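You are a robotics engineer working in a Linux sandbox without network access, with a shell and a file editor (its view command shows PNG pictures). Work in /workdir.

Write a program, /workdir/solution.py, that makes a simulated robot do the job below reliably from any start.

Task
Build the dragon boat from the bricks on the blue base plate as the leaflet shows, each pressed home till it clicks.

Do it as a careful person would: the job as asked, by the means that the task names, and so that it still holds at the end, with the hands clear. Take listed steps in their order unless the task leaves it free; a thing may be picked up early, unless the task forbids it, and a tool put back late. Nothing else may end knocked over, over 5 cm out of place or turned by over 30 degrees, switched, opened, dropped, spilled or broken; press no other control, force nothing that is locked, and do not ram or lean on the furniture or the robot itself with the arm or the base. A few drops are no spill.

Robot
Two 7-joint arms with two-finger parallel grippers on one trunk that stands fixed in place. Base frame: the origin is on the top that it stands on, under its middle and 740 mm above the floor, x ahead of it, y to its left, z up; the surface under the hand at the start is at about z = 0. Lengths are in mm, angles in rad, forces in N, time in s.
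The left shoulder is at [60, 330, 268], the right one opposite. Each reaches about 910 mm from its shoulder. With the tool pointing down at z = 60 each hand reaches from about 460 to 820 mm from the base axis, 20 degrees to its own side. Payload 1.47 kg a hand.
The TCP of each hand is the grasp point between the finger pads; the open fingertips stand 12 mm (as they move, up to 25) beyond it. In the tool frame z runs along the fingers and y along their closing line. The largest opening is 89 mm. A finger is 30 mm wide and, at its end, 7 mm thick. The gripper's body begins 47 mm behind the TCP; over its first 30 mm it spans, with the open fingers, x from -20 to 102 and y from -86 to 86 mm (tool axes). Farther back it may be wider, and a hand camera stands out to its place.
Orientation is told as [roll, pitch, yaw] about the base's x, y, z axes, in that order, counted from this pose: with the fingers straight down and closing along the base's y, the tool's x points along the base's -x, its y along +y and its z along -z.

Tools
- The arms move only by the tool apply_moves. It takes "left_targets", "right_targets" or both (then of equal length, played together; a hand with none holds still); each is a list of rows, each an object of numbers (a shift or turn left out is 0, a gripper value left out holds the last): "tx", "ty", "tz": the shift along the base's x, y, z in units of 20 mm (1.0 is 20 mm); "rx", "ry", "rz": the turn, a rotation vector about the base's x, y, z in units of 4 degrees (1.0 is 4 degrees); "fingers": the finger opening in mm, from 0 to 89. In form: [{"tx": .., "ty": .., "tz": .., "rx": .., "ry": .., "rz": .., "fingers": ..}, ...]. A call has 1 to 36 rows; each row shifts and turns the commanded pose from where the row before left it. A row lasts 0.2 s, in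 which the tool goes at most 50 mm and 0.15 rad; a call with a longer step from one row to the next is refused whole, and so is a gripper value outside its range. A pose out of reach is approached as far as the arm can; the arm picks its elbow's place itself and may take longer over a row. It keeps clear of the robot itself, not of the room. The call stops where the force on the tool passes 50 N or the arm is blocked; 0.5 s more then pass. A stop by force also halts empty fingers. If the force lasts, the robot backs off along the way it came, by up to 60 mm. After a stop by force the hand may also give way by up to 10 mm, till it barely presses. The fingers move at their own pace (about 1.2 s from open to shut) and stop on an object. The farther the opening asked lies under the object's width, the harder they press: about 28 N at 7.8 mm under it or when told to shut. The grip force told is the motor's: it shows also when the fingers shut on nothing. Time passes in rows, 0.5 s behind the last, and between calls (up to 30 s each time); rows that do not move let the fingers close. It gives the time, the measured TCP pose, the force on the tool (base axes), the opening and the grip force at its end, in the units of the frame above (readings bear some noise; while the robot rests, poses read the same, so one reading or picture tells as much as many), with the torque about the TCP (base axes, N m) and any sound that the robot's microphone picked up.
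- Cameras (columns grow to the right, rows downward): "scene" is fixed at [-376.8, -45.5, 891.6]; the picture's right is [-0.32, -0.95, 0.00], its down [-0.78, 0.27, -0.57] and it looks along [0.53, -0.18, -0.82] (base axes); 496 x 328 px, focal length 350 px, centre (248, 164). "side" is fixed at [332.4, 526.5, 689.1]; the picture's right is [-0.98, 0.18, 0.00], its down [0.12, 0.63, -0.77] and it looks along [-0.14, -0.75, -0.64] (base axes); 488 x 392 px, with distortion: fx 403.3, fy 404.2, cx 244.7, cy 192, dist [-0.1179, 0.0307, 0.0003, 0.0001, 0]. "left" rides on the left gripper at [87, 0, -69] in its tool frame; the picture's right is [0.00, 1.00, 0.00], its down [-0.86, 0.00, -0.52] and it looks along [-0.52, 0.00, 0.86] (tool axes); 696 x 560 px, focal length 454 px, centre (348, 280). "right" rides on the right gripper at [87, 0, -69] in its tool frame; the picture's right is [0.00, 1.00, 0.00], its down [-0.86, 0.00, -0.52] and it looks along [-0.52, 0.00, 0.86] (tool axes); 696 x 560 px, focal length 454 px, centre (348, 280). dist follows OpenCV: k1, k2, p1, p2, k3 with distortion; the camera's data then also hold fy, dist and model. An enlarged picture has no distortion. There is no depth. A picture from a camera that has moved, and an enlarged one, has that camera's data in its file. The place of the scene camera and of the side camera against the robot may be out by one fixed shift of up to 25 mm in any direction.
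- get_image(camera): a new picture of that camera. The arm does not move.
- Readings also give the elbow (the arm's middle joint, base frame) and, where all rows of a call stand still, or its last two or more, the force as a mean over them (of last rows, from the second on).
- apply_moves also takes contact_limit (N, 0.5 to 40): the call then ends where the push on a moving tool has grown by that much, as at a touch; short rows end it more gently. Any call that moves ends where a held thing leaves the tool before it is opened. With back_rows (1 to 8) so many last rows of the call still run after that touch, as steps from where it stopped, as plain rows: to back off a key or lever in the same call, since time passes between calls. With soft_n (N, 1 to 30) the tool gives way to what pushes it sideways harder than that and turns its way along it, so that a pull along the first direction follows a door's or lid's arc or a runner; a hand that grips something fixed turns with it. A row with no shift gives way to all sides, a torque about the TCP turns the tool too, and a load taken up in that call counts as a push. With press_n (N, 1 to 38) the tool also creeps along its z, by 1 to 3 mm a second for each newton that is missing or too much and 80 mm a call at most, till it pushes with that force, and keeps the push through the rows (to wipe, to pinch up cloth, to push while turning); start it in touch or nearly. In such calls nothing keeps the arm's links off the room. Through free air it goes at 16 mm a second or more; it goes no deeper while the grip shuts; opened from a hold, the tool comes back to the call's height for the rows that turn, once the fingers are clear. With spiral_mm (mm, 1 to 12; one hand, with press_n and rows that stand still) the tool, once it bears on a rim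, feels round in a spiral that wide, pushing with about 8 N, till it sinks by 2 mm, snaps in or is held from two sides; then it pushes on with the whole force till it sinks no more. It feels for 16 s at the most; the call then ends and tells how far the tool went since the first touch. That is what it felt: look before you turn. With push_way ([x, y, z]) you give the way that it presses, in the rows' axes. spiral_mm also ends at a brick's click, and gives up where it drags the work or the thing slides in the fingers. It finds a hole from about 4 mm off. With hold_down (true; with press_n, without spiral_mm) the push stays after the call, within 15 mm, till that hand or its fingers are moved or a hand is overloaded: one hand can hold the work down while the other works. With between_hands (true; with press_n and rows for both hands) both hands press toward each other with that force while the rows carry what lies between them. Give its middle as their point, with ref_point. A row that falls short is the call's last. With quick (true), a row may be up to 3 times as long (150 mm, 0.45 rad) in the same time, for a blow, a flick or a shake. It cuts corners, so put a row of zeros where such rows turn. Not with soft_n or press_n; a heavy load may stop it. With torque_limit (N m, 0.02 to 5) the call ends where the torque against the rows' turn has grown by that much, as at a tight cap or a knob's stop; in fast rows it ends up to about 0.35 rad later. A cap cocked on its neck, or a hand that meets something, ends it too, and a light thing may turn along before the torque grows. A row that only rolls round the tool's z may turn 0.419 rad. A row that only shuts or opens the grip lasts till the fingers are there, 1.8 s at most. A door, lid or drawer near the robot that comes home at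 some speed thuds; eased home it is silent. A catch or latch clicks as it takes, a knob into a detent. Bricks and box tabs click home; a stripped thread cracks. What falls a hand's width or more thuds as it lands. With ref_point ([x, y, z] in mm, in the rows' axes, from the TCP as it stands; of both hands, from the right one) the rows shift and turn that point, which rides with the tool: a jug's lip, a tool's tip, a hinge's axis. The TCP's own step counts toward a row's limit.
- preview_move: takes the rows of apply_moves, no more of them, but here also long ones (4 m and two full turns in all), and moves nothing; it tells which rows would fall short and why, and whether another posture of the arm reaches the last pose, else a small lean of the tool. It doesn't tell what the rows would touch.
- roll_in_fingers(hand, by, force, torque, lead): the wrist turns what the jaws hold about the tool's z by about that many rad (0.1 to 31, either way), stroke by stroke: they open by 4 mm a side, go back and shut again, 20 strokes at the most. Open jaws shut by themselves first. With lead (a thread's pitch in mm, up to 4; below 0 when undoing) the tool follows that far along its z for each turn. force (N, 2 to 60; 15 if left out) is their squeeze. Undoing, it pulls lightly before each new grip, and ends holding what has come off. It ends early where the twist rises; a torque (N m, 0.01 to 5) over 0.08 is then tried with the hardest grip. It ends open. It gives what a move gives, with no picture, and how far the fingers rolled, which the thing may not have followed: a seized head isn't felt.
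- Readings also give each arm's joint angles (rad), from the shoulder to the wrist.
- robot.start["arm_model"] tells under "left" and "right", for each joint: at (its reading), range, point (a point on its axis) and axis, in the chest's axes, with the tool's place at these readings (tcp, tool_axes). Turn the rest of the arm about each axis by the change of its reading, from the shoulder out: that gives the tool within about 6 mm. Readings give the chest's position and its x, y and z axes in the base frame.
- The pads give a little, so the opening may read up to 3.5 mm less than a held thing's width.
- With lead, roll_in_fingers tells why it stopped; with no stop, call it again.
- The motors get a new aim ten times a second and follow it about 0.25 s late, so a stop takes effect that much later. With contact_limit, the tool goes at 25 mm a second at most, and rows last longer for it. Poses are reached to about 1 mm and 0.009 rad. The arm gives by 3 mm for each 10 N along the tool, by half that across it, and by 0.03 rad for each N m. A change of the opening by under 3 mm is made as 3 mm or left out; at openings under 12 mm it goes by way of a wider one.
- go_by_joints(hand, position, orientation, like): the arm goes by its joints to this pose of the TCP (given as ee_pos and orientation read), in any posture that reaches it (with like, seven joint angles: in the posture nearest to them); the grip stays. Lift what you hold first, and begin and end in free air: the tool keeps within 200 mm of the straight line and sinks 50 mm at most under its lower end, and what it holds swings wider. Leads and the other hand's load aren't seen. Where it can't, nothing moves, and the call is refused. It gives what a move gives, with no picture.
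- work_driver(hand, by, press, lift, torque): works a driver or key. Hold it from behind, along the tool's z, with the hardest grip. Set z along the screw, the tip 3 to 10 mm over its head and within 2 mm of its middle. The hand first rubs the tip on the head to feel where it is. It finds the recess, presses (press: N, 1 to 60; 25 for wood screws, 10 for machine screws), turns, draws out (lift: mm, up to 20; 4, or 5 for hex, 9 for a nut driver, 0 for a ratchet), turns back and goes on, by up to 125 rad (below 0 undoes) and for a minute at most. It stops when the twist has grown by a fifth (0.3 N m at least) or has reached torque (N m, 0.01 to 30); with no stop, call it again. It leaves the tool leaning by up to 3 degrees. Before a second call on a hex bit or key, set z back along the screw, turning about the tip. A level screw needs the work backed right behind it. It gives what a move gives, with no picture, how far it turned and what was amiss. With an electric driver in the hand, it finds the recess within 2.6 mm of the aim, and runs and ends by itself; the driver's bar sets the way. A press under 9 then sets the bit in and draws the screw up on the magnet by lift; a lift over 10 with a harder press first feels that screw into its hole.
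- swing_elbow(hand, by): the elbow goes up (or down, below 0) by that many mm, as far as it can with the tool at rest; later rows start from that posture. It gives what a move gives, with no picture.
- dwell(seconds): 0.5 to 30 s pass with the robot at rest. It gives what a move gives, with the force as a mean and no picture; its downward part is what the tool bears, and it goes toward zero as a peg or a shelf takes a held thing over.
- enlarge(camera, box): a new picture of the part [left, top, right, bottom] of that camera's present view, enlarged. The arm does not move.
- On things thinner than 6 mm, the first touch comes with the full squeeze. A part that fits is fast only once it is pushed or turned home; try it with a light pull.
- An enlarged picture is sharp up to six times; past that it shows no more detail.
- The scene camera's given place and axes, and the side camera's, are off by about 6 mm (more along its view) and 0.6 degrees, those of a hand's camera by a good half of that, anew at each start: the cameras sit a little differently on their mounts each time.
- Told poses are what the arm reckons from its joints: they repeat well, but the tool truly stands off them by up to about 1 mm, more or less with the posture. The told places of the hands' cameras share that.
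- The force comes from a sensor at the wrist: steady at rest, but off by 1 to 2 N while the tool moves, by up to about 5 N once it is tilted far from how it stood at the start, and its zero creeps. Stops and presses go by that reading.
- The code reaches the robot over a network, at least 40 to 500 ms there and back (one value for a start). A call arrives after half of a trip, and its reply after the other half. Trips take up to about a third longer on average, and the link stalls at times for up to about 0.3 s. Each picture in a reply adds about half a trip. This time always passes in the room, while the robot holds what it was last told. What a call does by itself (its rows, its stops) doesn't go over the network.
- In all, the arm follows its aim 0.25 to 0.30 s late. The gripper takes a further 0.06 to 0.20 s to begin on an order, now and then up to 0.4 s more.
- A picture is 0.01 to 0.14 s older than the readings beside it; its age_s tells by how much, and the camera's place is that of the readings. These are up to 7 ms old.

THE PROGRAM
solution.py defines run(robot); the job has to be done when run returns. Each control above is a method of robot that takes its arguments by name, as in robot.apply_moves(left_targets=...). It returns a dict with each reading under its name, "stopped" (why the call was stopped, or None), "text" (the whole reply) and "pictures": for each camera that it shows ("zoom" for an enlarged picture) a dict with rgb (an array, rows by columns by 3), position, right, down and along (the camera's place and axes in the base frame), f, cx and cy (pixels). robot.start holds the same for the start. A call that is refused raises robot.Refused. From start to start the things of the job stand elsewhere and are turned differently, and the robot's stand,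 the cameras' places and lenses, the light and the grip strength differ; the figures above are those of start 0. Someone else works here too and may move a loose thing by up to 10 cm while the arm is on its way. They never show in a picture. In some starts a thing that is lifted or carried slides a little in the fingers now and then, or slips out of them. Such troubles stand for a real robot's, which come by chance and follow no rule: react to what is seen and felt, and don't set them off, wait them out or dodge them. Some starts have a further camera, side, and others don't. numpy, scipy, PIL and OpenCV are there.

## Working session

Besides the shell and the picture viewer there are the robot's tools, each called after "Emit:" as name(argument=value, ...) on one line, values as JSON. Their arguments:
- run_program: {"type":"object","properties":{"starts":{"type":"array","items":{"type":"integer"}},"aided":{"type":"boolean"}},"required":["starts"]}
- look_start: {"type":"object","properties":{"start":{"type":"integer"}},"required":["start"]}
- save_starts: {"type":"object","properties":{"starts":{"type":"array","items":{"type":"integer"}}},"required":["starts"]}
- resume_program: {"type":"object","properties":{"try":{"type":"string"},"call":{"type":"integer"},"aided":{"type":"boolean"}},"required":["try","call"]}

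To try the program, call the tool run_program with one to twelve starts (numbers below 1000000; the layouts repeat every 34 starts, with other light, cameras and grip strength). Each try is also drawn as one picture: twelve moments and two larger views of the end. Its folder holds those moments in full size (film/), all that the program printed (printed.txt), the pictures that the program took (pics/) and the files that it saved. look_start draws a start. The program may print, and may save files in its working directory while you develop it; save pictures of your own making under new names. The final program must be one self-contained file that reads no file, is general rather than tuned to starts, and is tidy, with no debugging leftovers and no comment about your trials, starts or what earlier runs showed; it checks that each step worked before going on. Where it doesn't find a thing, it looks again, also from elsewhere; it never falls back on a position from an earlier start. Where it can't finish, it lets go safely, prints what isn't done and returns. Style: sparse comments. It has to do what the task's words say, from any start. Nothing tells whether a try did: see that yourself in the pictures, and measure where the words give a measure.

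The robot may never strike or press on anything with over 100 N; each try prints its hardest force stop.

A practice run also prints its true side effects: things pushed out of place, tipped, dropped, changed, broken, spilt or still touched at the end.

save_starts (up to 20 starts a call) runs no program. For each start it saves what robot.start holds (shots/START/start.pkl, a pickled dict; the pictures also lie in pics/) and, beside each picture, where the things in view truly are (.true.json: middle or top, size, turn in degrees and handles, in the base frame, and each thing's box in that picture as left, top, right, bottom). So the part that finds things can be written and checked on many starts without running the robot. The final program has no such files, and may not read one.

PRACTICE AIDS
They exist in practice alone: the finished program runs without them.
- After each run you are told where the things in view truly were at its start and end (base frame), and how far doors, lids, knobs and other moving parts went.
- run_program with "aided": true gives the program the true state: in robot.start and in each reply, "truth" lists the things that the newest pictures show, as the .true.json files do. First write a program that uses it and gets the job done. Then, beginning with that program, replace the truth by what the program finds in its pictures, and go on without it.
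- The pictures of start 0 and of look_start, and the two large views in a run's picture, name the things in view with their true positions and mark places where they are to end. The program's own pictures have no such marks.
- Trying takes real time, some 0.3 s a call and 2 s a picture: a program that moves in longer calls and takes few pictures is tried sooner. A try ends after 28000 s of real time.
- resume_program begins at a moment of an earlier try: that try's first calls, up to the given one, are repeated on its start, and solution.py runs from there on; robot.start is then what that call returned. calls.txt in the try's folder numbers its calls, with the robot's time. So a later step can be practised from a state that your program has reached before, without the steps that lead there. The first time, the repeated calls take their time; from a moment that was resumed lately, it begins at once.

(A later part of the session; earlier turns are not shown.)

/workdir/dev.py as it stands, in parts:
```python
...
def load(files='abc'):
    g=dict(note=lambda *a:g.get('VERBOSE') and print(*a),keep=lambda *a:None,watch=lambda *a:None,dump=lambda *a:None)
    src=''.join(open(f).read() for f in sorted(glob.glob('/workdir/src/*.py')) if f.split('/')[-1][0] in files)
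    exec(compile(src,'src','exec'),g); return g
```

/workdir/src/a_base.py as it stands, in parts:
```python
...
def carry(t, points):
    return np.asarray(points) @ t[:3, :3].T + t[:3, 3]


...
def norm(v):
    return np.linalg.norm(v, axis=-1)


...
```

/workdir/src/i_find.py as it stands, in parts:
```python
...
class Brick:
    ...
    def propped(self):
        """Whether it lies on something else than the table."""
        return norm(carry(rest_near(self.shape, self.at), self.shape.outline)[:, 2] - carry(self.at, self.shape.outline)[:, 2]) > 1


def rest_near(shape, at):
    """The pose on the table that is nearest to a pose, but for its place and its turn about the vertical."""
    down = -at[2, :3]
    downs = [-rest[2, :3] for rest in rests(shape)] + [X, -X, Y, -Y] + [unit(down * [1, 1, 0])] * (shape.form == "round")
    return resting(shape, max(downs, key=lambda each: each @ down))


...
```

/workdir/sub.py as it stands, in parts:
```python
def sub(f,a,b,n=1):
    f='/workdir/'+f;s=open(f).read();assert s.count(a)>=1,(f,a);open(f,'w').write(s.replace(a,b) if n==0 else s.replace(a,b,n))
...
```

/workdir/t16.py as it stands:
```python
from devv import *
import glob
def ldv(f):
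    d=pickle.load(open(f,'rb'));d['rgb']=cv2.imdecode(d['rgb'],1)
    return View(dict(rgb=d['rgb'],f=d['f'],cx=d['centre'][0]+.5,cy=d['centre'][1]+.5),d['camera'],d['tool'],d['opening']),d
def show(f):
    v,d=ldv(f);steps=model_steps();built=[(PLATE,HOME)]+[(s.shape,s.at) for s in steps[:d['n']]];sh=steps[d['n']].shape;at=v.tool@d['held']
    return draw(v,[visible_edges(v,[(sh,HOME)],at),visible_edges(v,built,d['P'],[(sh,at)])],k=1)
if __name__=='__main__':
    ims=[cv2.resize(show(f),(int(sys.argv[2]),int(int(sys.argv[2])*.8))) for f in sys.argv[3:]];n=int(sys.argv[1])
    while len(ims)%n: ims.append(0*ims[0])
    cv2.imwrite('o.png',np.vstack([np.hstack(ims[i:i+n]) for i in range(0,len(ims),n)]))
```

```bash
cd /workdir && cat src/n_build.py; cat dbg.py e14.py mk.sh
```

```text
STARTED = 3.9


def firmest(studs):
    """More than enough of a push to take so many studs home."""
    return min(40, 8 + 4 * studs)


class Builder(Planner):
    """Takes the bricks and sets them in."""

    def __init__(self, robot):
        super().__init__(robot)
        self.suspects, self.pressed, self.tries, self.misses = [], Counter(), 0, 0

    def take(self, plan):
        arm, brick, grip = plan.arm, plan.brick, plan.grip
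        self.travel(arm, plan.posture)
        arm.grip(gape(grip))
        variant = inverse(brick.at) @ plan.at
        self.check_brick(arm, brick)
        at = brick.at @ variant
        tool = at @ grip.tool
        arm.move(tool @ pose(-Z * PICK_BACK), tool @ pose(-Z * 32))
        self.loose.remove(brick)
        self.lead = at[:3, 3]
        if not arm.feel(tool @ pose(-Z * 2.5 * grip.by_stud), 6):
            raise Trouble("the fingers met something on the way down")
        if grip.by_stud:
            arm.grip(11.5)
            arm.feel(shifted(tool, -Z * 3), 3, step=0.7)
            note("stud touch", vec(inverse(tool) @ arm.tool), arm.read("ft_force"))
        arm.grip(0)
        note("grip", arm.opening, arm.read("gripper_force"))
        if not -3.8 < arm.opening - grip.width < 1.5:
            arm.grip(gape(grip))
            raise Trouble("the fingers did not get the brick")
        held = inverse(arm.tool) @ at
        arm.load, arm.held, arm.width = brick, shifted(held, -Y * held[1, 3]), grip.width
        arm.move(shifted(tool, Z * 6), shifted(tool, Z * 6) @ pose(-Z * PICK_BACK))
        self.lead = None
        self.check_load(arm)

    def set_down(self, arm, down=None):
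        """Stand the held brick on the table."""
        grip = Grip(inverse(arm.held), arm.width)
        down = down or cheapest(self.downs(arm, arm.load, grip, [arm]))
        if down.arm is None:
            raise Trouble("there is no place to set the brick down")
        self.travel(arm, down.posture)
        self.check_load(arm)
        tool = down.at @ inverse(arm.held)
        arm.move(tool @ pose(-Z * PICK_BACK), tool @ pose(-Z * 30))
        if arm.feel(shifted(tool, Z * 3), 6):
            arm.feel(shifted(tool, -Z * 3), 3, step=1)
        brick, at = arm.load, arm.tool @ arm.held
        arm.release(gape(grip))
        self.loose.append(Brick(brick.name, flat(*at[:2, 3], 0, yaw_of(at))))
        arm.move(arm.aim @ pose(-Z * PICK_BACK))

    def fetch(self, step):
        """Get a step's brick into a hand that can set it in, by way of another spot if need be."""
        for relays in range(3):
            bricks = [brick for brick in self.loose if brick.name == step.name]
            plan = self.direct_plan(step, bricks)
            relay, down = self.relay_plan(step, bricks) if plan.cost > 8 + 20 * relays else (Plan(), None)
            if relay.cost + 1.5 < plan.cost:
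                note("RELAY", relay.arm.side, relay.cost, plan.cost, vec(relay.grip.tool))
                self.take(relay)
                self.set_down(relay.arm, down)
            elif plan.arm:
                note("STEP", step.name, plan.arm.side, plan.cost, vec(plan.grip.tool))
                self.take(plan)
                return plan.arm
        raise Trouble("no hand can bring the brick to its place")

    def measure(self, arm, step):
        """Look closely at the held brick and its place; gives the brick's pose against its place."""
        seat = self.plate @ step.at
        view = arm.look(np.r_[load_points(arm), carry(seat, step.bearing + grid([-42, 42], [-42, 42], [0]))])
        self.check_load(arm, view)
        at = view.tool @ arm.held
        plate, agreement, _ = settle(view, self.built, self.plate, [(step.shape, at)], near=(seat[:3, 3], 110))
        error = inverse(plate @ step.at) @ at
        note("  error", vec(error), agreement)
        keep(view, arm, self, step)
        if agreement < 0.55:
            self.lead, self.plate_known = seat[:3, 3], False
            raise Trouble("the model is not where it was")
        self.plate = plate
        return error

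    def over(self, arm, step, offset):
        """The tool's pose with the held brick at an offset from its place."""
        return self.plate @ step.at @ pose(offset) @ inverse(arm.held)

    def align(self, arm, step, offset):
        """The arm takes steps of a millimetre: go to the nearest, and lean a little for the rest."""
        goal = self.plate @ step.at @ pose(offset)
        wanted = goal @ inverse(arm.held)
        for _ in range(3):
            arm.move(wanted, step=8)
            miss = arm.tool[:3, 3] - wanted[:3, 3]
            if norm(miss[:2]) < 0.75 and abs(miss[2]) < 0.85:
                break
            arm.aim = shifted(arm.aim, 0.6 * arm.offset)
        place, lean = arm.tool[:3, 3], np.zeros(3)
        for left in range(3, -1, -1):
            miss = (carry(goal, step.bearing) - carry(arm.tool @ arm.held, step.bearing)) * [1, 1, 0]
            if norm(miss) < 0.2 or not left:
                break
            lean += 0.8 * np.cross(miss, Z) / (place[2] - goal[2, 3])
            lean *= min(1, 0.024 / norm(lean))
            arm.move(pose(place, turn(lean) @ wanted[:3, :3]))
        arm.move(pose(place, arm.aim[:3, :3]))
        note("align", 3 - left, miss @ goal[:3, :3], arm.offset)

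    def enter(self, arm, step, free):
        """Bring the held brick down between its neighbours, to just over its studs."""
        for _ in range(8):
            self.measure(arm, step)
            if step.crowded:
                self.align(arm, step, step.away * 1.2 + Z * 20.7)
                if (arm.sink(3.6) - free)[2] > 2:
                    note("enter failed")
                    arm.shift(Z * 3.6)
                    continue
            if arm.feel(self.over(arm, step, step.away * 0.9 + Z * 6.5), 6, step=4):
                return
            note("descent stopped")
            arm.move(self.over(arm, step, step.away * 0.9 + Z * 24))
        raise Trouble("the brick would not go in between its neighbours")

    def hover(self, arm, step, offset):
        """Bring the held brick to just over its studs, without touching them; gives how high it is."""
        height = 6.0
        for _ in range(4):
            self.align(arm, step, offset + Z * height)
            misses = carry(self.measure(arm, step), step.support) - step.support - offset
            if misses[:, 2].min() < 4.8:
                height += 0.8
            elif norm(misses.mean(0)[:2]) < 0.35:
                break
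        return misses[:, 2].mean()

    def bear_down(self, arm, step, free, force, most):
        """Lower the held brick till it bears with a force; gives how it has moved."""
        first = inverse(arm.tool @ arm.held)
        for _ in range(6):
            borne = (arm.sink(1.1) - free)[2]
            moved = carry(first @ arm.tool @ arm.held, step.bearing) - step.bearing
            if borne > force or moved[2] < -most or self.owed():
                break
        note("touch", borne, moved)
        return moved

    def start(self, arm, step, free):
        """Bring the held brick onto its studs so that they enter it."""
        self.measure(arm, step)
        drift = np.zeros(3)
        for attempt in range(12):
            search = X * (0, -0.5, 0.5)[attempt // 2 % 3]
            height = self.hover(arm, step, step.away * 0.1 + step.overhang * 0.3 + search - drift)
            high = arm.aim
            moved = self.bear_down(arm, step, free, 0.7 if step.overhung else 2.5, height - 2.6)
            drift = (0.4 * moved).clip(-0.3, 0.3) * [1, 1, 0]
            if step.overhung:
                # Once the studs are in, the model follows a move to the side.
                arm.nudge(shifted(arm.aim, 1.7 * (self.plate @ step.at)[:3, 1]))
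                started = abs(self.measure(arm, step)[1, 3]) < 0.5
            else:
                offsets = carry(self.measure(arm, step), step.support) - step.support
                started = offsets[:, 2].min() < STARTED and norm(offsets[:, :2]).max() < 1.0
            if started or self.owed() < 0:
                return note("STARTED at", attempt)
            arm.move(high)
            if self.owed() > 0:
                raise Trouble("a brick underneath came loose")
        raise Trouble("the brick would not go onto its studs")

    def place(self, arm, step):
        """Set the held brick on its studs, press it home if the grip allows, and let go."""
        plan = cheapest(self.placings(step, [Grip(inverse(arm.held), arm.width)], [arm]))
        if plan.cost > 14:
            self.set_down(arm)
            raise Trouble("the brick can't be set in as it is held")
        self.travel(arm, plan.posture)
        self.check_load(arm)
        self.check_model(arm)
        self.suspects = ([step] + [each for each in step.on if each.weak])[::-1 if step.overhung else 1]
        arm.move(self.over(arm, step, Z * 27))
        free = arm.weigh()
        try:
            self.enter(arm, step, free)
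            self.start(arm, step, free)
        except Trouble:
            if arm.load is None or not self.sticks(arm, free):
                raise
        arm.load.joined = True
        self.add(step)
        if not step.overhung:
            self.straighten(arm, step)
            near = norm(carry(arm.held, step.bearing)[:2]) < 20
            self.push(arm, free, firmest(len(step.support)) if near else 5, self.over(arm, step, -Z * 2)[2, 3])
        if len(self.done) < 3 and not self.owed():
            self.slide(arm)
        arm.release(arm.width + (3.5 if arm.width < 12 else 6))
        arm.move(arm.aim @ pose(-Z * PICK_BACK))

    def straighten(self, arm, step):
        """Take out the lean that was used for aiming, which would pry the brick off again."""
        at = arm.tool @ arm.held
        point, lean = carry(at, step.bearing), np.cross(at[:3, 2], self.plate[:3, 2])
        if norm(lean) > 0.006:
            arm.nudge(pose(point, turn(lean)) @ pose(-point) @ arm.aim)
        note("straighten", np.degrees(lean), np.degrees(np.cross((arm.tool @ arm.held)[:3, 2], self.plate[:3, 2])))

    def slide(self, arm):
        """With a pressed brick still in the fingers, slide the plate to its berth."""
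        move, before = self.berth @ inverse(self.plate), arm.tool
        if 15 < norm(self.berth[:3, 3] - self.plate[:3, 3]) < 45 and abs(yaw_of(move)) < 0.5:
            self.plate, plate = self.berth, self.plate
            postures, good = arm.chain.solve((move @ before)[None], arm.joints[None])
            if good[0] and arm.clearance(postures, self.blocks(arm, level=PLATE_TALL), arm.width + 6)[0] > 0:
                arm.feel(flat(*move[:2, 3], 0, yaw_of(move)) @ arm.aim, 8, step=4)
            self.plate = arm.tool @ inverse(before) @ plate
            note("SLID", vec(inverse(self.berth) @ self.plate))

    def sticks(self, arm, free):
        """Whether the model comes along when the held brick is raised; if so it is put back."""
        low = arm.aim = arm.tool
        arm.shift(Z * 22)
        borne = (free - arm.weigh())[2]
        note("sticks", borne)
        if borne > 0.3:
            arm.feel(shifted(low, -Z), 3, step=2)
        return borne > 0.3

    def add(self, step):
        self.done.append(step)
        self.heard["joint"] += 1

    def owed(self):
        """How many clicks are still to come."""
        return self.heard["joint"] + self.heard["pop"] - self.heard["click"]

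    def push(self, arm, free, most, lowest):
        """Press down step by step till all has clicked, then take the push off again."""
        def sink(by):
            aside = (0.8 * (place - arm.tool[:3, 3]) + 0.08 * force) * [1, 1, 0]
            result = arm.sink(by, aside) - free
            trace.append("%.0f(%.0f,%.1f)" % (result[2], norm(result[:2]), norm((place - arm.tool[:3, 3])[:2])))
            return result

        place, force, trace = arm.tool[:3, 3], arm.read("ft_force") - free, []
        for _ in range(30):
            if self.owed() <= 0 or force[2] > most or arm.tool[2, 3] < lowest:
                break
            force = sink(2.2 if most - force[2] > 12 else 1.1)
        for _ in range(8):
            if force[2] > 2:
                force = sink(-0.28 * force[2] - 0.3)
        note("push", *trace, "|", self.owed(), arm.tool[2, 3] - lowest, arm.offset)
        arm.aim = arm.tool

    def come_over(self, step, grips, opening):
        """Bring an empty hand over a brick of the model; gives the arm, its grip and the brick's pose."""
        plan = cheapest(grips)
        if plan.arm is None:
            raise Trouble("no hand can reach the brick to press it home")
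        self.travel(plan.arm, plan.posture)
        plan.arm.grip(opening(plan.grip))
        self.agreements(self.check_model(plan.arm), self.done)
        return plan.arm, plan.grip, self.plate @ step.at

    def press_home(self, step, studs):
        plans = least_leaning(lambda leans: self.placings(step, step.presses(leans)))
        arm, grip, seat = self.come_over(step, plans, lambda grip: 0)
        tool = seat @ grip.tool
        arm.move(tool @ pose(-Z * PLACE_BACK), tool @ pose(-Z * 15), shifted(tool, Z * 5.5))
        self.push(arm, arm.weigh(), firmest(studs), tool[2, 3] - 3)
        arm.move(arm.aim @ pose(-Z * PLACE_BACK))

    def pinch_home(self, step):
        """Squeeze the brick onto the one under it, so that no load falls on that one's studs."""
        arm, grip, seat = self.come_over(step, self.placings(step, step.pinches()), lambda grip: grip.width + 2)
        tool, width = seat @ grip.tool, grip.span
        side = -np.sign(grip.tool[1, 2])
        edge = carry(seat, [-4, side * step.shape.half[1], -TALL])
        note("pinch", arm.side, grip.width, vec(grip.tool))
        arm.move(tool @ pose(-Z * PLACE_BACK), tool @ pose(-Z * 40))
        free = arm.weigh()
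        if not arm.feel(tool, 4):
            note("  pinch touch", vec(inverse(tool) @ arm.tool))
            if norm(arm.tool[:3, 3] - tool[:3, 3]) > 3:
                raise Blocked("the fingers met something on the way in")
            arm.nudge(arm.aim @ pose(-Z))
        clicks = self.heard["click"]
        for opening in (width - 1, width - 4, width - 7, width - 10, width - 13, 0):
            arm.grip(opening)
            note("  squeeze", arm.opening - width, arm.read("gripper_force"), arm.read("ft_force") - free, self.owed())
            if self.heard["click"] > clicks or arm.opening < width - 3.2:
                break
            if opening == width - 4:
                arm.sink(-1.2)
                arm.nudge(pose(edge, turn(seat[:3, 0] * side * 0.028)) @ pose(-edge) @ arm.aim)
            for _ in range(3):
                if (arm.read("ft_force") - free)[2] > 1:
                    note("  relieve", arm.sink(-1.1) - free)
        arm.grip(grip.width + 2)
        arm.move(arm.aim @ pose(-Z * 20), tool @ pose(-Z * PLACE_BACK))

    def seat(self):
        """Press the brick that is most likely not to be home."""
        bare = [step for step in self.done if not any(later.covers(step) for later in self.done)]
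        suspects = self.done[-1:]
        if self.heard["pop"]:
            suspects = [step for step in self.suspects if step in bare] + sorted(bare, key=lambda step: len(step.firm) or 3)
        step = min(suspects, key=lambda step: self.pressed[step] + 1.5 * (step not in self.suspects))
        self.pressed[step] += 1
        note("SEAT", step.name, self.owed())
        if step.overhung:
            self.pinch_home(step)
        else:
            self.press_home(step, 8 if self.pressed[step] > 1 and len(step.support) > 1 else len(step.support))

    def back_off(self, arm):
        """Take a low hand back the way it came."""
        arm.aim = arm.tool
        if arm.load is not None and arm.load.joined:
            arm.release(arm.width + 6)
        if arm.tool[2, 3] < 170:
            lifted = shifted(arm.aim, Z * 28 * (arm.load is not None))
            arm.play(arm.rows([lifted, lifted @ pose(-Z * (45 if arm.load is not None else 70))], 15))

    def advance(self):
        """Do the next thing: find what is lacking, press home what is not home, or set in the next brick."""
        self.search()
        holder = next((arm for arm in self.arms if arm.load is not None), None)
        if holder and (self.owed() > 0 or self.misses > 1):
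            self.set_down(holder)
        elif self.owed() > 0:
            self.seat()
        else:
            step = Step(self.todo()[0], self.done)
            self.misses = self.misses + 1 if holder else 1
            self.place(holder or self.fetch(step), step)

    def build(self):
        most = 0
        for _ in range(200):
            if self.owed() <= 0 and len(self.done) > most:
                most, self.tries, self.suspects = len(self.done), 0, []
                self.heard.clear()
                self.pressed.clear()
            if self.owed() <= 0 and not self.todo():
                return
            self.tries += 1
            if self.tries > 18:
                break
            try:
                self.advance()
            except Trouble as trouble:
                note("TROUBLE", trouble)
                print(f"After {len(self.done)} bricks: {trouble}.")
                if isinstance(trouble, Blocked) and self.goal:
                    self.barred.append(self.goal)
                if self.goal:
                    self.lead = self.goal[0].tool[:3, 3] if self.lead is None else self.lead
                    self.back_off(self.goal[0])
        raise Trouble("it makes no headway")

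    def prepare(self):
        self.rise()
        for arm in self.arms:
            note("cal", arm.calibrate() or arm.calibrate(), vec(inverse(arm.told_mount) @ arm.mount))
        self.find_room()
        self.search()
        self.choose_berth()


def run(robot):
    builder = Builder(robot)
    builder.prepare()
    if BUILD:
        builder.build()
    for arm in builder.arms:
        builder.rest(arm)
    finale(builder)


np.set_printoptions(precision=2, suppress=True, linewidth=200)
LOG = open("log.txt", "w")
KEPT = [0]


def vec(t):
    return np.r_[t[:3, 3], np.degrees(turn_of(t))]


def note(*things):
    print(*[f"{t:.2f}" if isinstance(t, (float, np.floating)) else t for t in things], file=LOG, flush=True)


def keep(v, arm, job, step=None):
    import pickle
    KEPT[0] += 1
    pickle.dump(dict(rgb=cv2.imencode(".png", v.rgb)[1], f=v.f, centre=v.centre, camera=v.camera, tool=v.tool, opening=v.opening,
                     P=job.plate, held=arm.held, n=len(job.built) - 1), open(f"v{KEPT[0]:03d}.pkl", "wb"))
    note("   kept", KEPT[0])


def watch(arm, name, reply):
    lines = [l for l in reply["text"].split("\n") if l.startswith("heard")]
    if name == "dwell" and not KEPT[0]:
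        note([l for l in reply["text"].split("\n") if "force" in l], [k for k in reply if "force" in k])
    lines += [l for l in reply["text"].split("\n") if "leant" in l]
    if lines or reply["stopped"]:
        note("   !", arm.side, name, f't={reply["time_s"]:.0f}', lines, (reply["stopped"] or "")[:110], arm.tool[:3, 3], arm.opening)


DUMP = [0]
BUILD = True


def dump(v, arm, tag):
    import pickle
    DUMP[0] += 1
    pickle.dump(dict(rgb=cv2.imencode(".png", v.rgb)[1], f=v.f, centre=v.centre, camera=v.camera, tool=v.tool, opening=v.opening, screens=v.screens,
                     truth=arm.readings.get("truth"), side=arm.side, q=arm.joints, table=arm.table, state=STATE[0]()), open(f"s{DUMP[0]:03d}_{tag}.pkl", "wb"))
    note("   dump", DUMP[0], tag)


STATE = [lambda: None]
_init = Scene.__init__


def _spy(self, robot):
    _init(self, robot)
    STATE[0] = lambda: dict(leaflet=self.leaflet, plate=self.plate, done=[s.entry for s in self.done], loose=[(b.name, b.at) for b in self.loose])


Scene.__init__ = _spy


def finale(J):
    used = []
    for a in J.arms if BUILD else []:
        pts = carry(J.plate, PLATE.corners)
        if J.look_out(pts, np.ones(len(pts)), [a], used):
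            v = J.look(a, np.r_[pts, pts + Z * 90])
            dump(v, a, "end")
            J.plate = settle(v, J.built, J.plate, radius=6)[0]
            J.agreements(v, J.done)
    note("END", len(J.done), J.heard, [(b.name, b.at[:2, 3].round()) for b in J.loose])
LEAFLET[:]=LEAFLET
def run(robot):
    J=Builder(robot);J.prepare();globals()["LOOKS"]=3
    keepers=list(LEAFLET)
    for k in range(3):
        step=Step(J.todo()[0],J.done)
        for _ in range(4):
            try:
                J.search();J.place(next((a for a in J.arms if a.load),None) or J.fetch(step),step);break
            except Trouble as t: note('TROUBLE',t);J.back_off(J.goal[0])
        for _ in range(3):
            if J.owed()>0: J.seat()
    rnd=np.random.default_rng(int(robot.start['left_ee_pos'][0]))
    for n,b in enumerate(sorted(J.loose,key=lambda b:rnd.random())):
        try:
            offers=[Plan(g.cost,grip=g) for g in body_grips(b.shape,0*Z,(0,.3),66,6.0)]
            p=cheapest([p for a in J.arms for p in J.pickings(a,b,offers)])
            if not p.arm: continue
            J.take(p);arm=p.arm
            spot=carry(J.plate,[rnd.uniform(-90,90),rnd.uniform(-45,45),0]) if n%2==0 else np.r_[b.at[:2,3]*.6+J.plate[:2,3]*.4,0]
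            h=rnd.uniform(75,180)
            poses=[flat(*spot[:2],h,y)@pose(axes=turn(rnd.normal(0,.15,3))) for y in rnd.uniform(0,6.3,10)]
            d=cheapest(J.pickings(arm,b,[Plan(0.,grip=Grip(inverse(arm.held),arm.width))],poses))
            if d.arm: J.travel(arm,d.posture);arm.move(d.at@inverse(arm.held))
            note('DROP',b.name,spot,h);arm.release(arm.width+8);arm.call('dwell',seconds=2)
            J.lead=spot;J.tumbles=True
            try: J.search()
            except Trouble as t: note('TROUBLE',t)
            T=[t for a in J.arms for t in a.readings['truth'] if b.shape.colour in t['name']][:4]
            note('TRUTH',*{str((t['name'][:22],t['centre'],t['yaw'],t['tilt'])) for t in T})
            if J.lacking(): note('LOST',J.lacking());LEAFLET.remove([e for e in J.todo() if e[0]==b.name][-1])
        except Trouble as t: note('TROUBLE',t);J.back_off(J.goal[0])
#!/bin/bash
cd /workdir; cat src/*.py dbg.py "$@" > solution.py; python -m pyflakes solution.py 2>/dev/null; python -c "import ast;ast.parse(open('solution.py').read())"
```

```bash
cd /workdir && cat dev.py sub.py t34.py lg.sh && cat t31.py | head -50
```

```text
import glob,pickle
def load(files='abc'):
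    g=dict(note=lambda *a:g.get('VERBOSE') and print(*a),keep=lambda *a:None,watch=lambda *a:None,dump=lambda *a:None)
    src=''.join(open(f).read() for f in sorted(glob.glob('/workdir/src/*.py')) if f.split('/')[-1][0] in files)
    exec(compile(src,'src','exec'),g); return g
def sub(f,a,b,n=1):
    f='/workdir/'+f;s=open(f).read();assert s.count(a)>=1,(f,a);open(f,'w').write(s.replace(a,b) if n==0 else s.replace(a,b,n))
def cut(f,a,b,new):
    """replace from a up to (not including) b"""
    f='/workdir/'+f;s=open(f).read();i=s.index(a);j=s.index(b,i+1) if b else len(s);open(f,'w').write(s[:i]+new+s[j:])
from t31 import *
G=lying_fits.__globals__
def tp(t): return flat(*t['centre'][:2],0,np.radians(t['yaw']))
for run in sys.argv[1:]:
    J0,T=tones_of(run)
    for f in sorted(glob.glob(run+'/s*_zoom.pkl')):
        v,d=lds(f);c=v.on_level(v.size/2,12);t=min([t for t in d['truth'] if t['name'] in NAMES],key=lambda t:norm(t['centre']-c));name=NAMES[t['name']];col=SHAPES[name].colour
        t0=time.time();J=scene_of(int(run.split('start')[1]));J.loose=[];a=J.arms[0];a.table=T[d['side']];J.plate_known=True
        L=[];G['note']=lambda *a:L.append(' '.join(map(str,a[1:]))) if 'fits' in a[0] else None
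        r=J.identify(a,v,col,np.array(t['centre'],float))
        if r is None: print(f,name,'NONE',L);continue
        e=inverse(tp(t))@r.at;dy=np.degrees(wrap(yaw_of(e),2*np.pi/r.shape.symmetry))*(col!='white')
        ok=r.name==name and abs(np.degrees(tilt_of(r.at))-t.get('tilt',0))<10 and abs(dy)<4 and norm(e[:2,3])<8 and not r.propped
        if not ok or r.agreement<.8 or time.time()-t0>4: print('ok ' if ok else 'BAD',f[5:-9],name[:14],t['tilt'],e[:2,3].round(),'%.0f %.1fs'%(dy,time.time()-t0),L[0].replace('two-by-','').replace('one-by-','').replace(col+' ',''))
#!/bin/bash
# short digest of a run's log
grep -v -e kept -e '^load' -e '   go' -e '^align' -e '  error' -e '^touch' -e '^brick' -e '^model' -e '^grip' -e '^cal' -e '^leaf' -e "heard: click'\]" -e 'as much as was asked' -e '^stud touch' "$@" | tr -s ' ' | cut -c1-${W:-170}
from t30 import *
PAL=np.array([(0,0,255),(0,140,255),(0,255,255),(0,255,0),(255,80,0),(40,70,130),(255,255,255),(90,90,90)],np.uint8)
def scene_of(s):
    st=pickle.load(open(f'shots/{s%34}/start.pkl','rb'));J=Planner(FakeRobot(st));from_truth(J,ov.truth(s%34));return J
def tones_of(run):
    s=int(run.split('start')[1]);J=scene_of(s);T={}
    for f in sorted(glob.glob(f'{run}/s*_leaf.pkl')):
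        v,d=lds(f);T[d['side']]=table_tone(v,J)
    return J,T
if __name__=='__main__':
  ims=[]
  for f in sys.argv[1:]:
    J,T=tones_of(f.rsplit('/',1)[0]);v,d=lds(f);print(f,T[d['side']],np.median(v.rgb.reshape(-1,3),0),v.size)
    for im in (v.rgb[...,::-1],PAL[paints(v,T[d['side']])]): ims.append(cv2.resize(im,(348,280),interpolation=cv2.INTER_AREA))
  ims+=[ims[0]*0]*(-len(ims)%4);cv2.imwrite('o.png',np.vstack([np.hstack(ims[i:i+4]) for i in range(0,len(ims),4)]))
```

```bash
cd /workdir && python - <<'E'
from sub import *
sub('dev.py',"g=dict(","g=dict(vec=lambda t:t[:3,3],")
sub('src/i_find.py',"""        return norm(carry(rest_near(self.shape, self.at), self.shape.outline)[:, 2] - carry(self.at, self.shape.outline)[:, 2]) > 1
""","""        heights = [carry(at, self.shape.outline)[:, 2] for at in (self.at, rest_near(self.shape, self.at))]
        return np.abs(heights[0] - heights[1]).max() > 2.5
""")
E
ls runs | tail -20; timeout 550 python t34.py runs/036_start* runs/039_start* 2>&1 | tail -30
```

```text
031_start3
032_start0
032_start2
033_start0
033_start2
034_start0
034_start2
035_start2
036_start2
036_start6
037_start1
037_start4
037_start6
038_start1
038_start2
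038_start6
039_start2
039_start9
040_start15
040_start7
ok  036_start6/s021 red two-by-fou 0 [ 1. -1.] 0 0.8s four t0 z9 36 a0.79; four t180 z14 8 a0.58; four t90 z16 5 a0.50;
ok  036_start6/s022 red two-by-thr 0 [-2.  1.] 0 0.6s three t0 z9 28 a0.76; three t180 z14 7 a0.57; three t90 z16 0 a0.35;
BAD 036_start6/s023 red two-by-thr 32 [53. -5.] -8 12.4s three t0 z17 19 a0.64; three t1 z17 19 a0.64; three t1 z17 19 a0.64;
```

```bash
cd /workdir && cat t28.py t24.py | head -60; python t28.py 2 runs/036_start6/s022_zoom.pkl runs/036_start6/s023_zoom.pkl; python - <<'E'
import pickle
d=pickle.load(open('/workdir/runs/036_start6/s023_zoom.pkl','rb'))
for t in d['truth']: print({k:v for k,v in t.items() if k not in ('box',)})
E
```

```text
from t24 import *
import glob
fs=sys.argv[2:];W=int(sys.argv[1]);ims=[]
for f in fs:
    v,d=lds(f);im=np.ascontiguousarray(v.rgb[...,::-1]);k=1392/W/im.shape[1];im=cv2.resize(im,(1392//W,int(1392/W*560/696)),interpolation=cv2.INTER_AREA);cv2.putText(im,f.split('/')[1][:12]+f.split('/')[2][:4],(2,12),0,.4,(0,0,255));ims.append(im)
while len(ims)%W: ims.append(ims[0]*0)
cv2.imwrite('o.png',np.vstack([np.hstack(ims[i:i+W]) for i in range(0,len(ims),W)]))
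from t16 import *
g=Shape.__init__.__globals__
def lds(f):
    d=pickle.load(open(f,'rb'));d['rgb']=cv2.imdecode(d['rgb'],1)
    v=View(dict(rgb=d['rgb'],f=d['f'],cx=d['centre'][0]+.5,cy=d['centre'][1]+.5),d['camera'],d['tool'],d['opening']);v.screens=d.get('screens',[]);return v,d
if __name__=='__main__':
  v0,d0=ldv('runs/033_start2/v029.pkl')
  for lip in (6.2,6.4,6.6,6.72,6.85,7.0,7.2):
    g['LIP']=lip;sh=Shape('green',2,2,'slope');out=[]
    for k in (29,30,31,33,35,37):
        v,d=ldv(f'runs/033_start2/v{k:03d}.pkl')
        at,a,n=refine(v,[(sh,HOME)],v.tool@d0['held'],(5,5,5,.03,.03,.03),reaches=(1.2,1,.8,.6,.5,.5,.5,.5))
        e=visible_edges(v,[(sh,HOME)],at);nn,miss,w=find_edges(v,e,4);miss/=v.scale(at[:3,3])
        out.append((a,np.sqrt((w*np.minimum(miss,.25)**2).sum()/w.sum()),*carry(inverse(v.tool),at[:3,3]),*np.degrees(turn_of(inverse(v.tool@d0['held'])@at))))
    print(lip,np.mean(out,0),np.std(out,0)[2:], '%.3f'%np.mean(out,0)[1])
{'name': 'blue base plate', 'centre': [278.0, 23.0, 5.0], 'size': [192.0, 96.0, 11.0], 'yaw': -87.0, 'tilt': 0, 'foot_top_z': [0.0, 11.0]}
{'name': 'red two-by-four brick', 'centre': [277.0, 55.0, 18.0], 'size': [64.0, 32.0, 23.0], 'yaw': 93.0, 'tilt': 0, 'foot_top_z': [6.0, 30.0]}
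{'name': 'red two-by-four brick', 'centre': [273.0, 251.0, 12.0], 'size': [64.0, 32.0, 23.0], 'yaw': -100.0, 'tilt': 0, 'foot_top_z': [0.0, 23.0]}
{'name': 'red two-by-three brick', 'centre': [271.0, 99.0, 33.0], 'size': [48.0, 32.0, 23.0], 'yaw': -79.0, 'tilt': 32, 'foot_top_z': [10.0, 56.0]}
{'name': 'red two-by-three brick', 'centre': [175.0, 408.0, 12.0], 'size': [48.0, 32.0, 23.0], 'yaw': 84.0, 'tilt': 0, 'foot_top_z': [0.0, 23.0]}
{'name': 'yellow round brick', 'centre': [352.0, -251.0, 12.0], 'size': [32.0, 32.0, 23.0], 'yaw': -23.0, 'tilt': 0, 'foot_top_z': [0.0, 23.0]}
{'name': 'brown one-by-six brick', 'centre': [153.0, -155.0, 12.0], 'size': [96.0, 16.0, 23.0], 'yaw': -54.0, 'tilt': 0, 'foot_top_z': [0.0, 23.0]}
{'name': 'brown one-by-six brick', 'centre': [276.0, 63.0, 37.0], 'size': [96.0, 16.0, 23.0], 'yaw': 2.0, 'tilt': 1, 'foot_top_z': [26.0, 49.0]}
{'name': 'green two-by-two sloped brick', 'centre': [268.0, 116.0, 45.0], 'size': [32.0, 32.0, 23.0], 'yaw': -79.0, 'tilt': 32, 'foot_top_z': [27.0, 64.0]}
{'name': 'green two-by-two brick', 'centre': [226.0, -302.0, 12.0], 'size': [32.0, 32.0, 23.0], 'yaw': 128.0, 'tilt': 0, 'foot_top_z': [0.0, 23.0]}
{'name': 'green two-by-three brick', 'centre': [232.0, -199.0, 12.0], 'size': [48.0, 32.0, 23.0], 'yaw': -18.0, 'tilt': 0, 'foot_top_z': [0.0, 23.0]}
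{'name': 'orange two-by-two sloped brick', 'centre': [177.0, -422.0, 12.0], 'size': [32.0, 32.0, 23.0], 'yaw': -153.0, 'tilt': 0, 'foot_top_z': [0.0, 23.0]}
{'name': 'white round brick', 'centre': [334.0, 191.0, 12.0], 'size': [16.0, 16.0, 23.0], 'yaw': -92.0, 'tilt': 0, 'foot_top_z': [0.0, 23.0]}
{'name': 'white round brick', 'centre': [199.0, 145.0, 12.0], 'size': [16.0, 16.0, 23.0], 'yaw': -84.0, 'tilt': 0, 'foot_top_z': [0.0, 23.0]}
```

View /workdir/o.png

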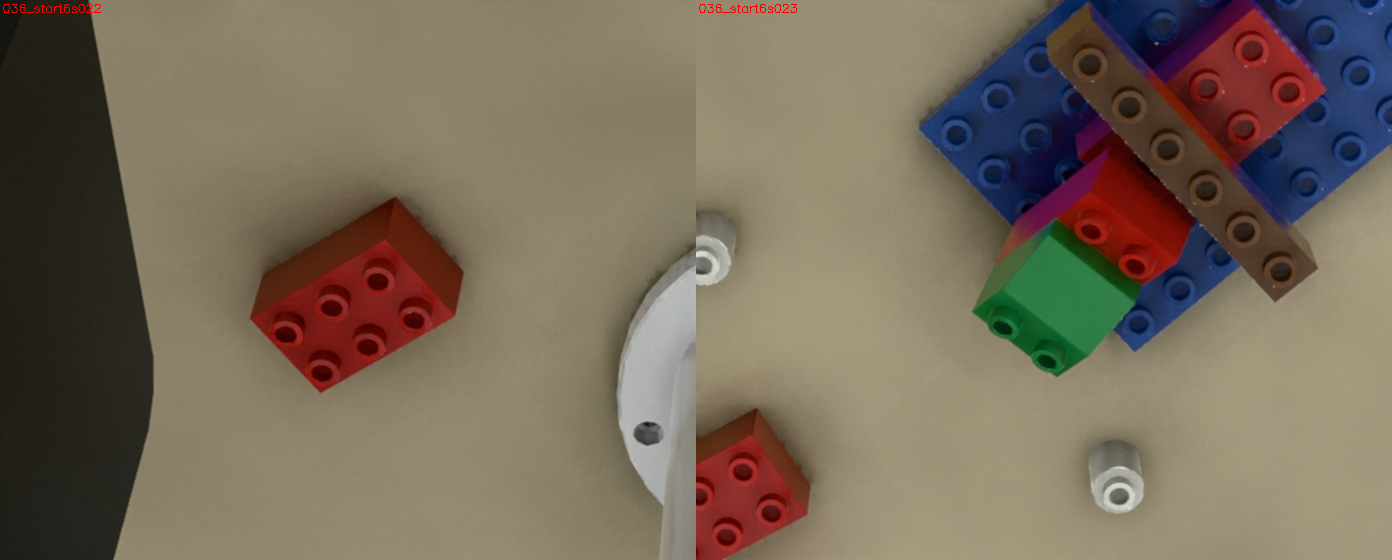

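```bash
cd /workdir && ./mk.sh e14.py && echo ok
```

```text
ok
```

Emit:
run_program(starts=[2,9], aided=true)

```text
start 2: the program ran to its end; ended at 501 s after 354 calls; force stops 0; side effects: none; picture: runs/041_start2/film.png
truly, at the start (base frame, mm): blue base plate middle [327.0, -247.0, 5.0], turned -131.0 degrees; red two-by-four brick middle [203.0, -17.0, 12.0], turned 180.0 degrees; red two-by-four brick middle [-16.0, 176.0, 12.0], turned 127.0 degrees; red two-by-three brick middle [665.0, -440.0, 12.0], turned 38.0 degrees; red two-by-three brick middle [-44.0, -171.0, 12.0], turned -53.0 degrees; yellow round brick middle [517.0, -631.0, 12.0], turned 75.0 degrees; brown one-by-six brick middle [299.0, -59.0, 12.0], turned 136.0 degrees; brown one-by-six brick middle [246.0, -134.0, 12.0], turned 17.0 degrees; green two-by-two sloped brick middle [512.0, -492.0, 12.0], turned -24.0 degrees; green two-by-two brick middle [486.0, -202.0, 12.0], turned 131.0 degrees; green two-by-three brick middle [528.0, -338.0, 12.0], turned 115.0 degrees; orange two-by-two sloped brick middle [384.0, -340.0, 12.0], turned 63.0 degrees; white round brick middle [33.0, -102.0, 12.0], turned -141.0 degrees; white round brick middle [159.0, -286.0, 12.0], turned 83.0 degrees; leaflet middle [511.0, -8.0, 133.0], turned -50.0 degrees
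truly, at the end (base frame, mm): blue base plate middle [326.0, -247.0, 5.0], turned -131.0 degrees; red two-by-four brick middle [306.0, -271.0, 18.0], turned 49.0 degrees; red two-by-four brick middle [347.0, -222.0, 18.0], turned -131.0 degrees; red two-by-three brick middle [280.0, -301.0, 37.0], turned 49.0 degrees; red two-by-three brick middle [-25.0, -161.0, 24.0], turned 99.0 degrees; yellow round brick middle [475.0, -141.0, 12.0], turned -103.0 degrees; brown one-by-six brick middle [290.0, -212.0, 24.0], turned 121.0 degrees; brown one-by-six brick middle [399.0, -289.0, 14.0], turned -29.0 degrees; green two-by-two sloped brick middle [297.0, -163.0, 12.0], turned 50.0 degrees; green two-by-two brick middle [492.0, -204.0, 12.0], turned 138.0 degrees; green two-by-three brick middle [500.0, -306.0, 12.0], turned -104.0 degrees; orange two-by-two sloped brick middle [372.0, -327.0, 12.0], turned -33.0 degrees; white round brick middle [-56.0, -210.0, 8.0], turned -94.0 degrees; white round brick middle [159.0, -286.0, 12.0], turned 83.0 degrees; leaflet middle [511.0, -8.0, 133.0], turned -50.0 degrees

start 9: the program ran to its end; ended at 552 s after 330 calls; force stops 0; side effects: none; picture: runs/041_start9/film.png
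truly, at the start (base frame, mm): blue base plate middle [319.0, 118.0, 5.0], turned 94.0 degrees; red two-by-four brick middle [272.0, 375.0, 12.0], turned -112.0 degrees; red two-by-four brick middle [22.0, 473.0, 12.0], turned 86.0 degrees; red two-by-three brick middle [98.0, 61.0, 12.0], turned 110.0 degrees; red two-by-three brick middle [185.0, 292.0, 12.0], turned -113.0 degrees; yellow round brick middle [192.0, 218.0, 12.0], turned 139.0 degrees; brown one-by-six brick middle [177.0, -242.0, 12.0], turned 151.0 degrees; brown one-by-six brick middle [399.0, 179.0, 12.0], turned -92.0 degrees; green two-by-two sloped brick middle [106.0, -53.0, 12.0], turned 162.0 degrees; green two-by-two brick middle [195.0, -37.0, 12.0], turned -126.0 degrees; green two-by-three brick middle [276.0, -231.0, 12.0], turned -50.0 degrees; orange two-by-two sloped brick middle [346.0, -88.0, 12.0], turned 133.0 degrees; white round brick middle [373.0, 343.0, 12.0], turned 119.0 degrees; white round brick middle [243.0, 615.0, 12.0], turned -117.0 degrees; leaflet middle [555.0, 71.0, 133.0], turned -84.0 degrees
truly, at the end (base frame, mm): blue base plate middle [316.0, 120.0, 5.0], turned 94.0 degrees; red two-by-four brick middle [313.0, 152.0, 18.0], turned 94.0 degrees; red two-by-four brick middle [318.0, 88.0, 18.0], turned -86.0 degrees; red two-by-three brick middle [310.0, 192.0, 37.0], turned 94.0 degrees; red two-by-three brick middle [185.0, 292.0, 12.0], turned -113.0 degrees; yellow round brick middle [377.0, 147.0, 13.0], turned -13.0 degrees; brown one-by-six brick middle [241.0, -59.0, 8.0], turned -153.0 degrees; brown one-by-six brick middle [280.0, 153.0, 32.0], turned -171.0 degrees; green two-by-two sloped brick middle [106.0, -53.0, 12.0], turned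 162.0 degrees; green two-by-two brick middle [247.0, 49.0, 16.0], turned 132.0 degrees; green two-by-three brick middle [256.0, -149.0, 12.0], turned -12.0 degrees; orange two-by-two sloped brick middle [184.0, 132.0, 6.0], turned -8.0 degrees; white round brick middle [286.0, 119.0, 20.0], turned -133.0 degrees; white round brick middle [140.0, 298.0, 8.0], turned -48.0 degrees
```

```bash
cd /workdir; for s in 2 9; do echo == $s; W=260 ./lg.sh runs/041_start$s/log.txt | sed -n '/DROP/,$p' | grep -v -e '^plate' -e 'dump.*out' | head -90; done
```

```text
== 2
DROP green slope [ 347.1 -158.65 0.19] 125.85
 ! right apply_moves t=226 ['heard: thud'] [ 354.1 -152.2 154.2] 39.60
 dump 19 zoomplate
 dump 20 zoom
 fits green slope t0 z10 21 a0.95; green two-by-two t0 z10 7 a0.51; green slope t140 z8 7 a0.67;
found green slope [ 294.91 -161.67 0.05 0. 0. 50.39] 0.95
TRUTH ('green two-by-two slope', [296.0, -163.0, 12.0], 50.0, 0) ('green two-by-two brick', [486.0, -202.0, 12.0], 131.0, 0) ('green two-by-three bri', [528.0, -338.0, 12.0], 115.0, 0)
 fits green two-by-three t0 z9 41 a0.91; green two-by-three t0 z9 36 a0.91; green two-by-two t0 z9 28 a0.89;
DROP green two-by-three [ 446.84 -300.33 0. ] 110.10
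 ! right apply_moves t=255 ['heard: thud'] [ 447.3 -300.2 140.5] 39.60
 dump 22 zoomplate
 dump 23 zoom
 fits green two-by-three t180 z14 12 a1.00; green two-by-three t90 z16 3 a0.50; green two-by-three t90 z16 2 a0.48;
found green two-by-three [ 498.52 -303.26 23.53 142.27 110.27 0. ] 1.00
TRUTH ('green two-by-two slope', [296.0, -163.0, 12.0], 50.0, 0) ('green two-by-two brick', [486.0, -202.0, 12.0], 131.0, 0) ('green two-by-three bri', [500.0, -306.0, 12.0], -104.0, 180)
 fits brown one-by-six t0 z10 36 a0.87; brown one-by-six t180 z14 5 a0.54; brown one-by-six t0 z10 -6 a0.26;
DROP brown one-by-six [ 270.57 -264.43 0. ] 85.80
 dump 25 zoomplate
 dump 26 zoom
 fits brown one-by-six t145 z27 17 a0.81; brown one-by-six t149 z30 13 a0.71; brown one-by-six t151 z35 12 a0.69;
found brown one-by-six [ 288.56 -222.97 34.82 72.6 127.19 16.9 ] 0.81
TRUTH ('brown one-by-six brick', [246.0, -134.0, 12.0], 17.0, 0) ('brown one-by-six brick', [293.0, -225.0, 27.0], 115.0, 137)
 fits orange slope t0 z10 25 a0.88; orange slope t0 z10 22 a0.88; orange slope t180 z12 4 a0.61;
DROP orange slope [ 361.36 -301.95 0. ] 160.13
 ! right apply_moves t=321 ['heard: thud'] [ 367.6 -308.2 190.1] 39.60
 dump 28 zoomplate
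 dump 29 zoom
 fits orange slope t0 z10 18 a0.89; orange slope t180 z14 4 a0.62; orange slope t180 z14 4 a0.60;
found orange slope [ 372.07 -324.51 0.06 0. 0. -33.49] 0.89
TRUTH ('orange two-by-two slop', [372.0, -327.0, 12.0], -33.0, 0)
 fits yellow round t0 z9 30 a0.91; yellow round t0 z9 26 a0.91; yellow round t0 z9 26 a0.91;
DROP yellow round [ 412.28 -207.54 -0.12] 154.07
 ! right apply_moves t=349 ['heard: thud'] [ 415.8 -210.2 184.2] 40.40
 dump 31 zoomplate
 dump 32 zoom
 fits yellow round t1 z12 16 a0.73; yellow round t1 z12 16 a0.72; yellow round t0 z10 16 a0.73;
found yellow round [ 476.11 -139.52 2.19 -1. 0.69 166.82] 0.73
TRUTH ('yellow round brick', [475.0, -141.0, 12.0], -103.0, 0)
 fits red two-by-three t0 z10 34 a0.94; red two-by-three t180 z12 6 a0.67; red two-by-three t90 z16 2 a0.49;
DROP red two-by-three [ 104.33 -200.64 0. ] 116.36
 dump 34 zoomplate
 dump 35 zoom
 fits red two-by-three t90 z24 9 a0.73; red two-by-three t90 z28 8 a0.66; red two-by-three t90 z28 8 a0.66;
found red two-by-three [ -26.5 -171.84 23.89 -62.82 -73.18 -62.82] 0.73
TRUTH ('red two-by-four brick', [347.0, -222.0, 18.0], -131.0, 0) ('red two-by-four brick', [306.0, -271.0, 18.0], 49.0, 0) ('red two-by-three brick', [-25.0, -161.0, 24.0], 99.0, 90) ('red two-by-three brick', [280.0, -301.0, 37.0], 49.0, 0)
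 fits white round t0 z10 15 a0.94; white round t180 z12 6 a0.71; white round t0 z9 -2 a0.26;
DROP white round [ 149.65 -159.92 0. ] 176.38
 ! right apply_moves t=417 ['heard: thud'] [ 151.9 -158.9 206.8] 23.60
 dump 37 zoomplate
 dump 38 zoom
 fits white round t90 z8 10 a0.77; white round t90 z7 10 a0.76; white round t90 z8 10 a0.75;
found white round [ -70.85 -206.66 7.87 -67.14 72.51 -72.51] 0.77
TRUTH ('white round brick', [159.0, -286.0, 12.0], 83.0, 0) ('white round brick', [-56.0, -210.0, 8.0], -94.0, 90)
 fits brown one-by-six t0 z10 37 a0.88; brown one-by-six t180 z14 6 a0.56; brown one-by-six t0 z10 -5 a0.27;
DROP brown one-by-six [ 342.28 -242.71 0. ] 171.89
 ! left apply_moves t=453 ['heard: thud'] [ 343.5 -239.2 202.9] 23.60
 dump 40 zoomplate
 dump 41 zoom
 fits brown one-by-six t80 z46 1 a0.53; brown one-by-six t86 z51 0 a0.38; brown one-by-six t77 z47 0 a0.47;
 dump 42 zoom
 fits brown one-by-six t99 z48 0 a0.37; brown one-by-six t111 z50 -0 a0.29; brown one-by-six t89 z45 0 a0.48;
 dump 43 zoom
 fits brown one-by-six t86 z70 1 a0.44; brown one-by-six t91 z71 0 a0.38; brown one-by-six t70 z79 -0 a0.16;
 dump 45 zoomplate
 dump 46 zoom
 fits brown one-by-six t99 z25 6 a0.60; brown one-by-six t99 z24 6 a0.59; brown one-by-six t86 z19 4 a0.50;
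found brown one-by-six [ 392.04 -293.86 26.04 52.01 121.52 112.64] 0.60
TRUTH ('brown one-by-six brick', [290.0, -212.0, 24.0], 121.0, 90) ('brown one-by-six brick', [399.0, -289.0, 14.0], -29.0, 90)
 fits green two-by-two t0 z10 28 a0.91; green two-by-three t0 z9 23 a0.83; green slope t0 z9 16 a0.74;
 dump 47 moved
TROUBLE the brick is not as it was seen before
== 9
DROP yellow round [343.02 129.25 0.03] 127.62
 ! left apply_moves t=269 ['heard: thud'] [350.5 135.5 160.5] 40.30
 dump 25 zoomplate
 dump 26 zoom
 fits yellow round t173 z34 6 a0.72; yellow round t174 z34 5 a0.66; yellow round t171 z31 5 a0.64;
found yellow round [378.3 146.93 43.3 147.62 -91.03 1.49] 0.72
TRUTH ('yellow round brick', [377.0, 147.0, 13.0], -13.0, 175)
 fits green two-by-three t0 z9 44 a0.94; green two-by-three t0 z9 38 a0.94; green two-by-two t0 z9 29 a0.92;
DROP green two-by-three [291.09 -90.79 0. ] 95.26
 dump 28 zoomplate
 dump 29 zoom
 fits green two-by-three t0 z10 32 a0.92; green two-by-three t180 z14 8 a0.79; green slope t180 z14 4 a0.57;
found green two-by-three [ 252.19 -132.12 0.05 0. 0. 152.81] 0.92
TRUTH ('green two-by-two slope', [106.0, -53.0, 12.0], 162.0, 0) ('green two-by-two brick', [195.0, -37.0, 12.0], -126.0, 0) ('green two-by-three bri', [255.0, -130.0, 12.0], -27.0, 0)
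 fits orange slope t0 z9 28 a0.94; orange slope t0 z9 24 a0.94; orange slope t0 z9 4 a0.47;
DROP orange slope [289.5 93.6 1.17] 108.28
 dump 31 zoomplate
 dump 32 zoom
 fits orange slope t140 z8 14 a0.96; orange slope t180 z14 2 a0.43; orange slope t180 z14 1 a0.42;
found orange slope [ 186.78 127.03 15.67 -166.04 11.53 61. ] 0.96
TRUTH ('orange two-by-two slop', [184.0, 132.0, 6.0], -8.0, 140)
 fits white round t0 z10 14 a0.95; white round t0 z10 13 a0.97; white round t180 z12 7 a0.80;
DROP white round [269.62 416.3 0. ] 140.25
 ! left apply_moves t=387 ['heard: thud'] [276.5 420.9 170.3] 23.70
 dump 34 zoomplate
 dump 35 zoom
 dump 36 zoom
 fits white round t88 z10 6 a0.80; white round t87 z8 6 a0.81; white round t90 z8 6 a0.77;
found white round [146.16 303.59 7.17 -79.5 -89. 124.35] 0.81
TRUTH ('white round brick', [140.0, 298.0, 8.0], -48.0, 90) ('white round brick', [373.0, 343.0, 12.0], 119.0, 0)
 fits white round t0 z10 15 a0.94; white round t0 z10 13 a0.94; white round t180 z12 7 a0.83;
DROP white round [281.72 116.82 0.95] 87.98
 dump 38 zoomplate
 dump 39 zoom
 fits white round t42 z24 10 a0.73; white round t136 z25 7 a0.74; white round t154 z35 6 a0.67;
found white round [279.59 115.98 16.64 3.95 42.6 22.63] 0.73
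TRUTH ('white round brick', [140.0, 298.0, 8.0], -48.0, 90) ('white round brick', [289.0, 119.0, 20.0], -125.0, 43)
 fits brown one-by-six t0 z9 31 a0.80; brown one-by-six t0 z9 27 a0.80; brown one-by-six t180 z14 6 a0.61;
DROP brown one-by-six [232.42 -97.62 0. ] 78.63
 dump 41 zoomplate
 dump 42 zoom
 fits brown one-by-six t157 z22 13 a0.82; brown one-by-six t138 z30 13 a0.78; brown one-by-six t158 z20 13 a0.82;
found brown one-by-six [ 422.98 -558.29 31.31 -6.63 168.44 -32.19] 0.82
TRUTH ('brown one-by-six brick', [402.0, 179.0, 12.0], -88.0, 0) ('brown one-by-six brick', [241.0, -59.0, 8.0], -153.0, 90)
 fits brown one-by-six t0 z9 39 a0.88; brown one-by-six t0 z9 34 a0.88; brown one-by-six t180 z14 8 a0.65;
DROP brown one-by-six [287.94 142.54 0.18] 142.76
 ! right apply_moves t=499 ['heard: thud'] [294.3 137.5 174.4] 23.70
 dump 44 zoomplate
 dump 45 zoom
 fits brown one-by-six t91 z10 23 a0.71; brown one-by-six t91 z10 23 a0.71; brown one-by-six t90 z8 23 a0.70;
found brown one-by-six [246. -72.45 9.7 -88.98 -21.65 21.31] 0.71
TRUTH ('brown one-by-six brick', [280.0, 153.0, 32.0], -171.0, 27) ('brown one-by-six brick', [241.0, -59.0, 8.0], -153.0, 90)
 fits green two-by-two t0 z9 29 a0.90; green two-by-two t0 z9 25 a0.90; green slope t0 z9 12 a0.68;
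DROP green two-by-two [242.56 25.26 0. ] 113.63
 ! left apply_moves t=539 ['heard: thud'] [239.8 14.8 142.9] 39.70
 dump 47 zoomplate
 dump 48 zoom
 fits green two-by-two t90 z16 7 a0.88; green two-by-two t90 z16 6 a0.88; green slope t90 z16 4 a0.68;
found green two-by-two [252.43 37.84 15.95 -85.72 -32.33 32.33] 0.88
TRUTH ('green two-by-three bri', [256.0, -149.0, 12.0], -12.0, 0) ('green two-by-two slope', [106.0, -53.0, 12.0], 162.0, 0) ('green two-by-two brick', [247.0, 49.0, 16.0], 132.0, 90)
```

```bash
cd /workdir && A=runs/041_start2; B=runs/041_start9; python t28.py 4 $A/s023* $A/s026* $A/s032* $A/s035* $A/s041* $A/s046* $A/s047* $B/s026* $B/s039* $B/s042* $B/s045* $B/s048*
```

```text
(no output)
```

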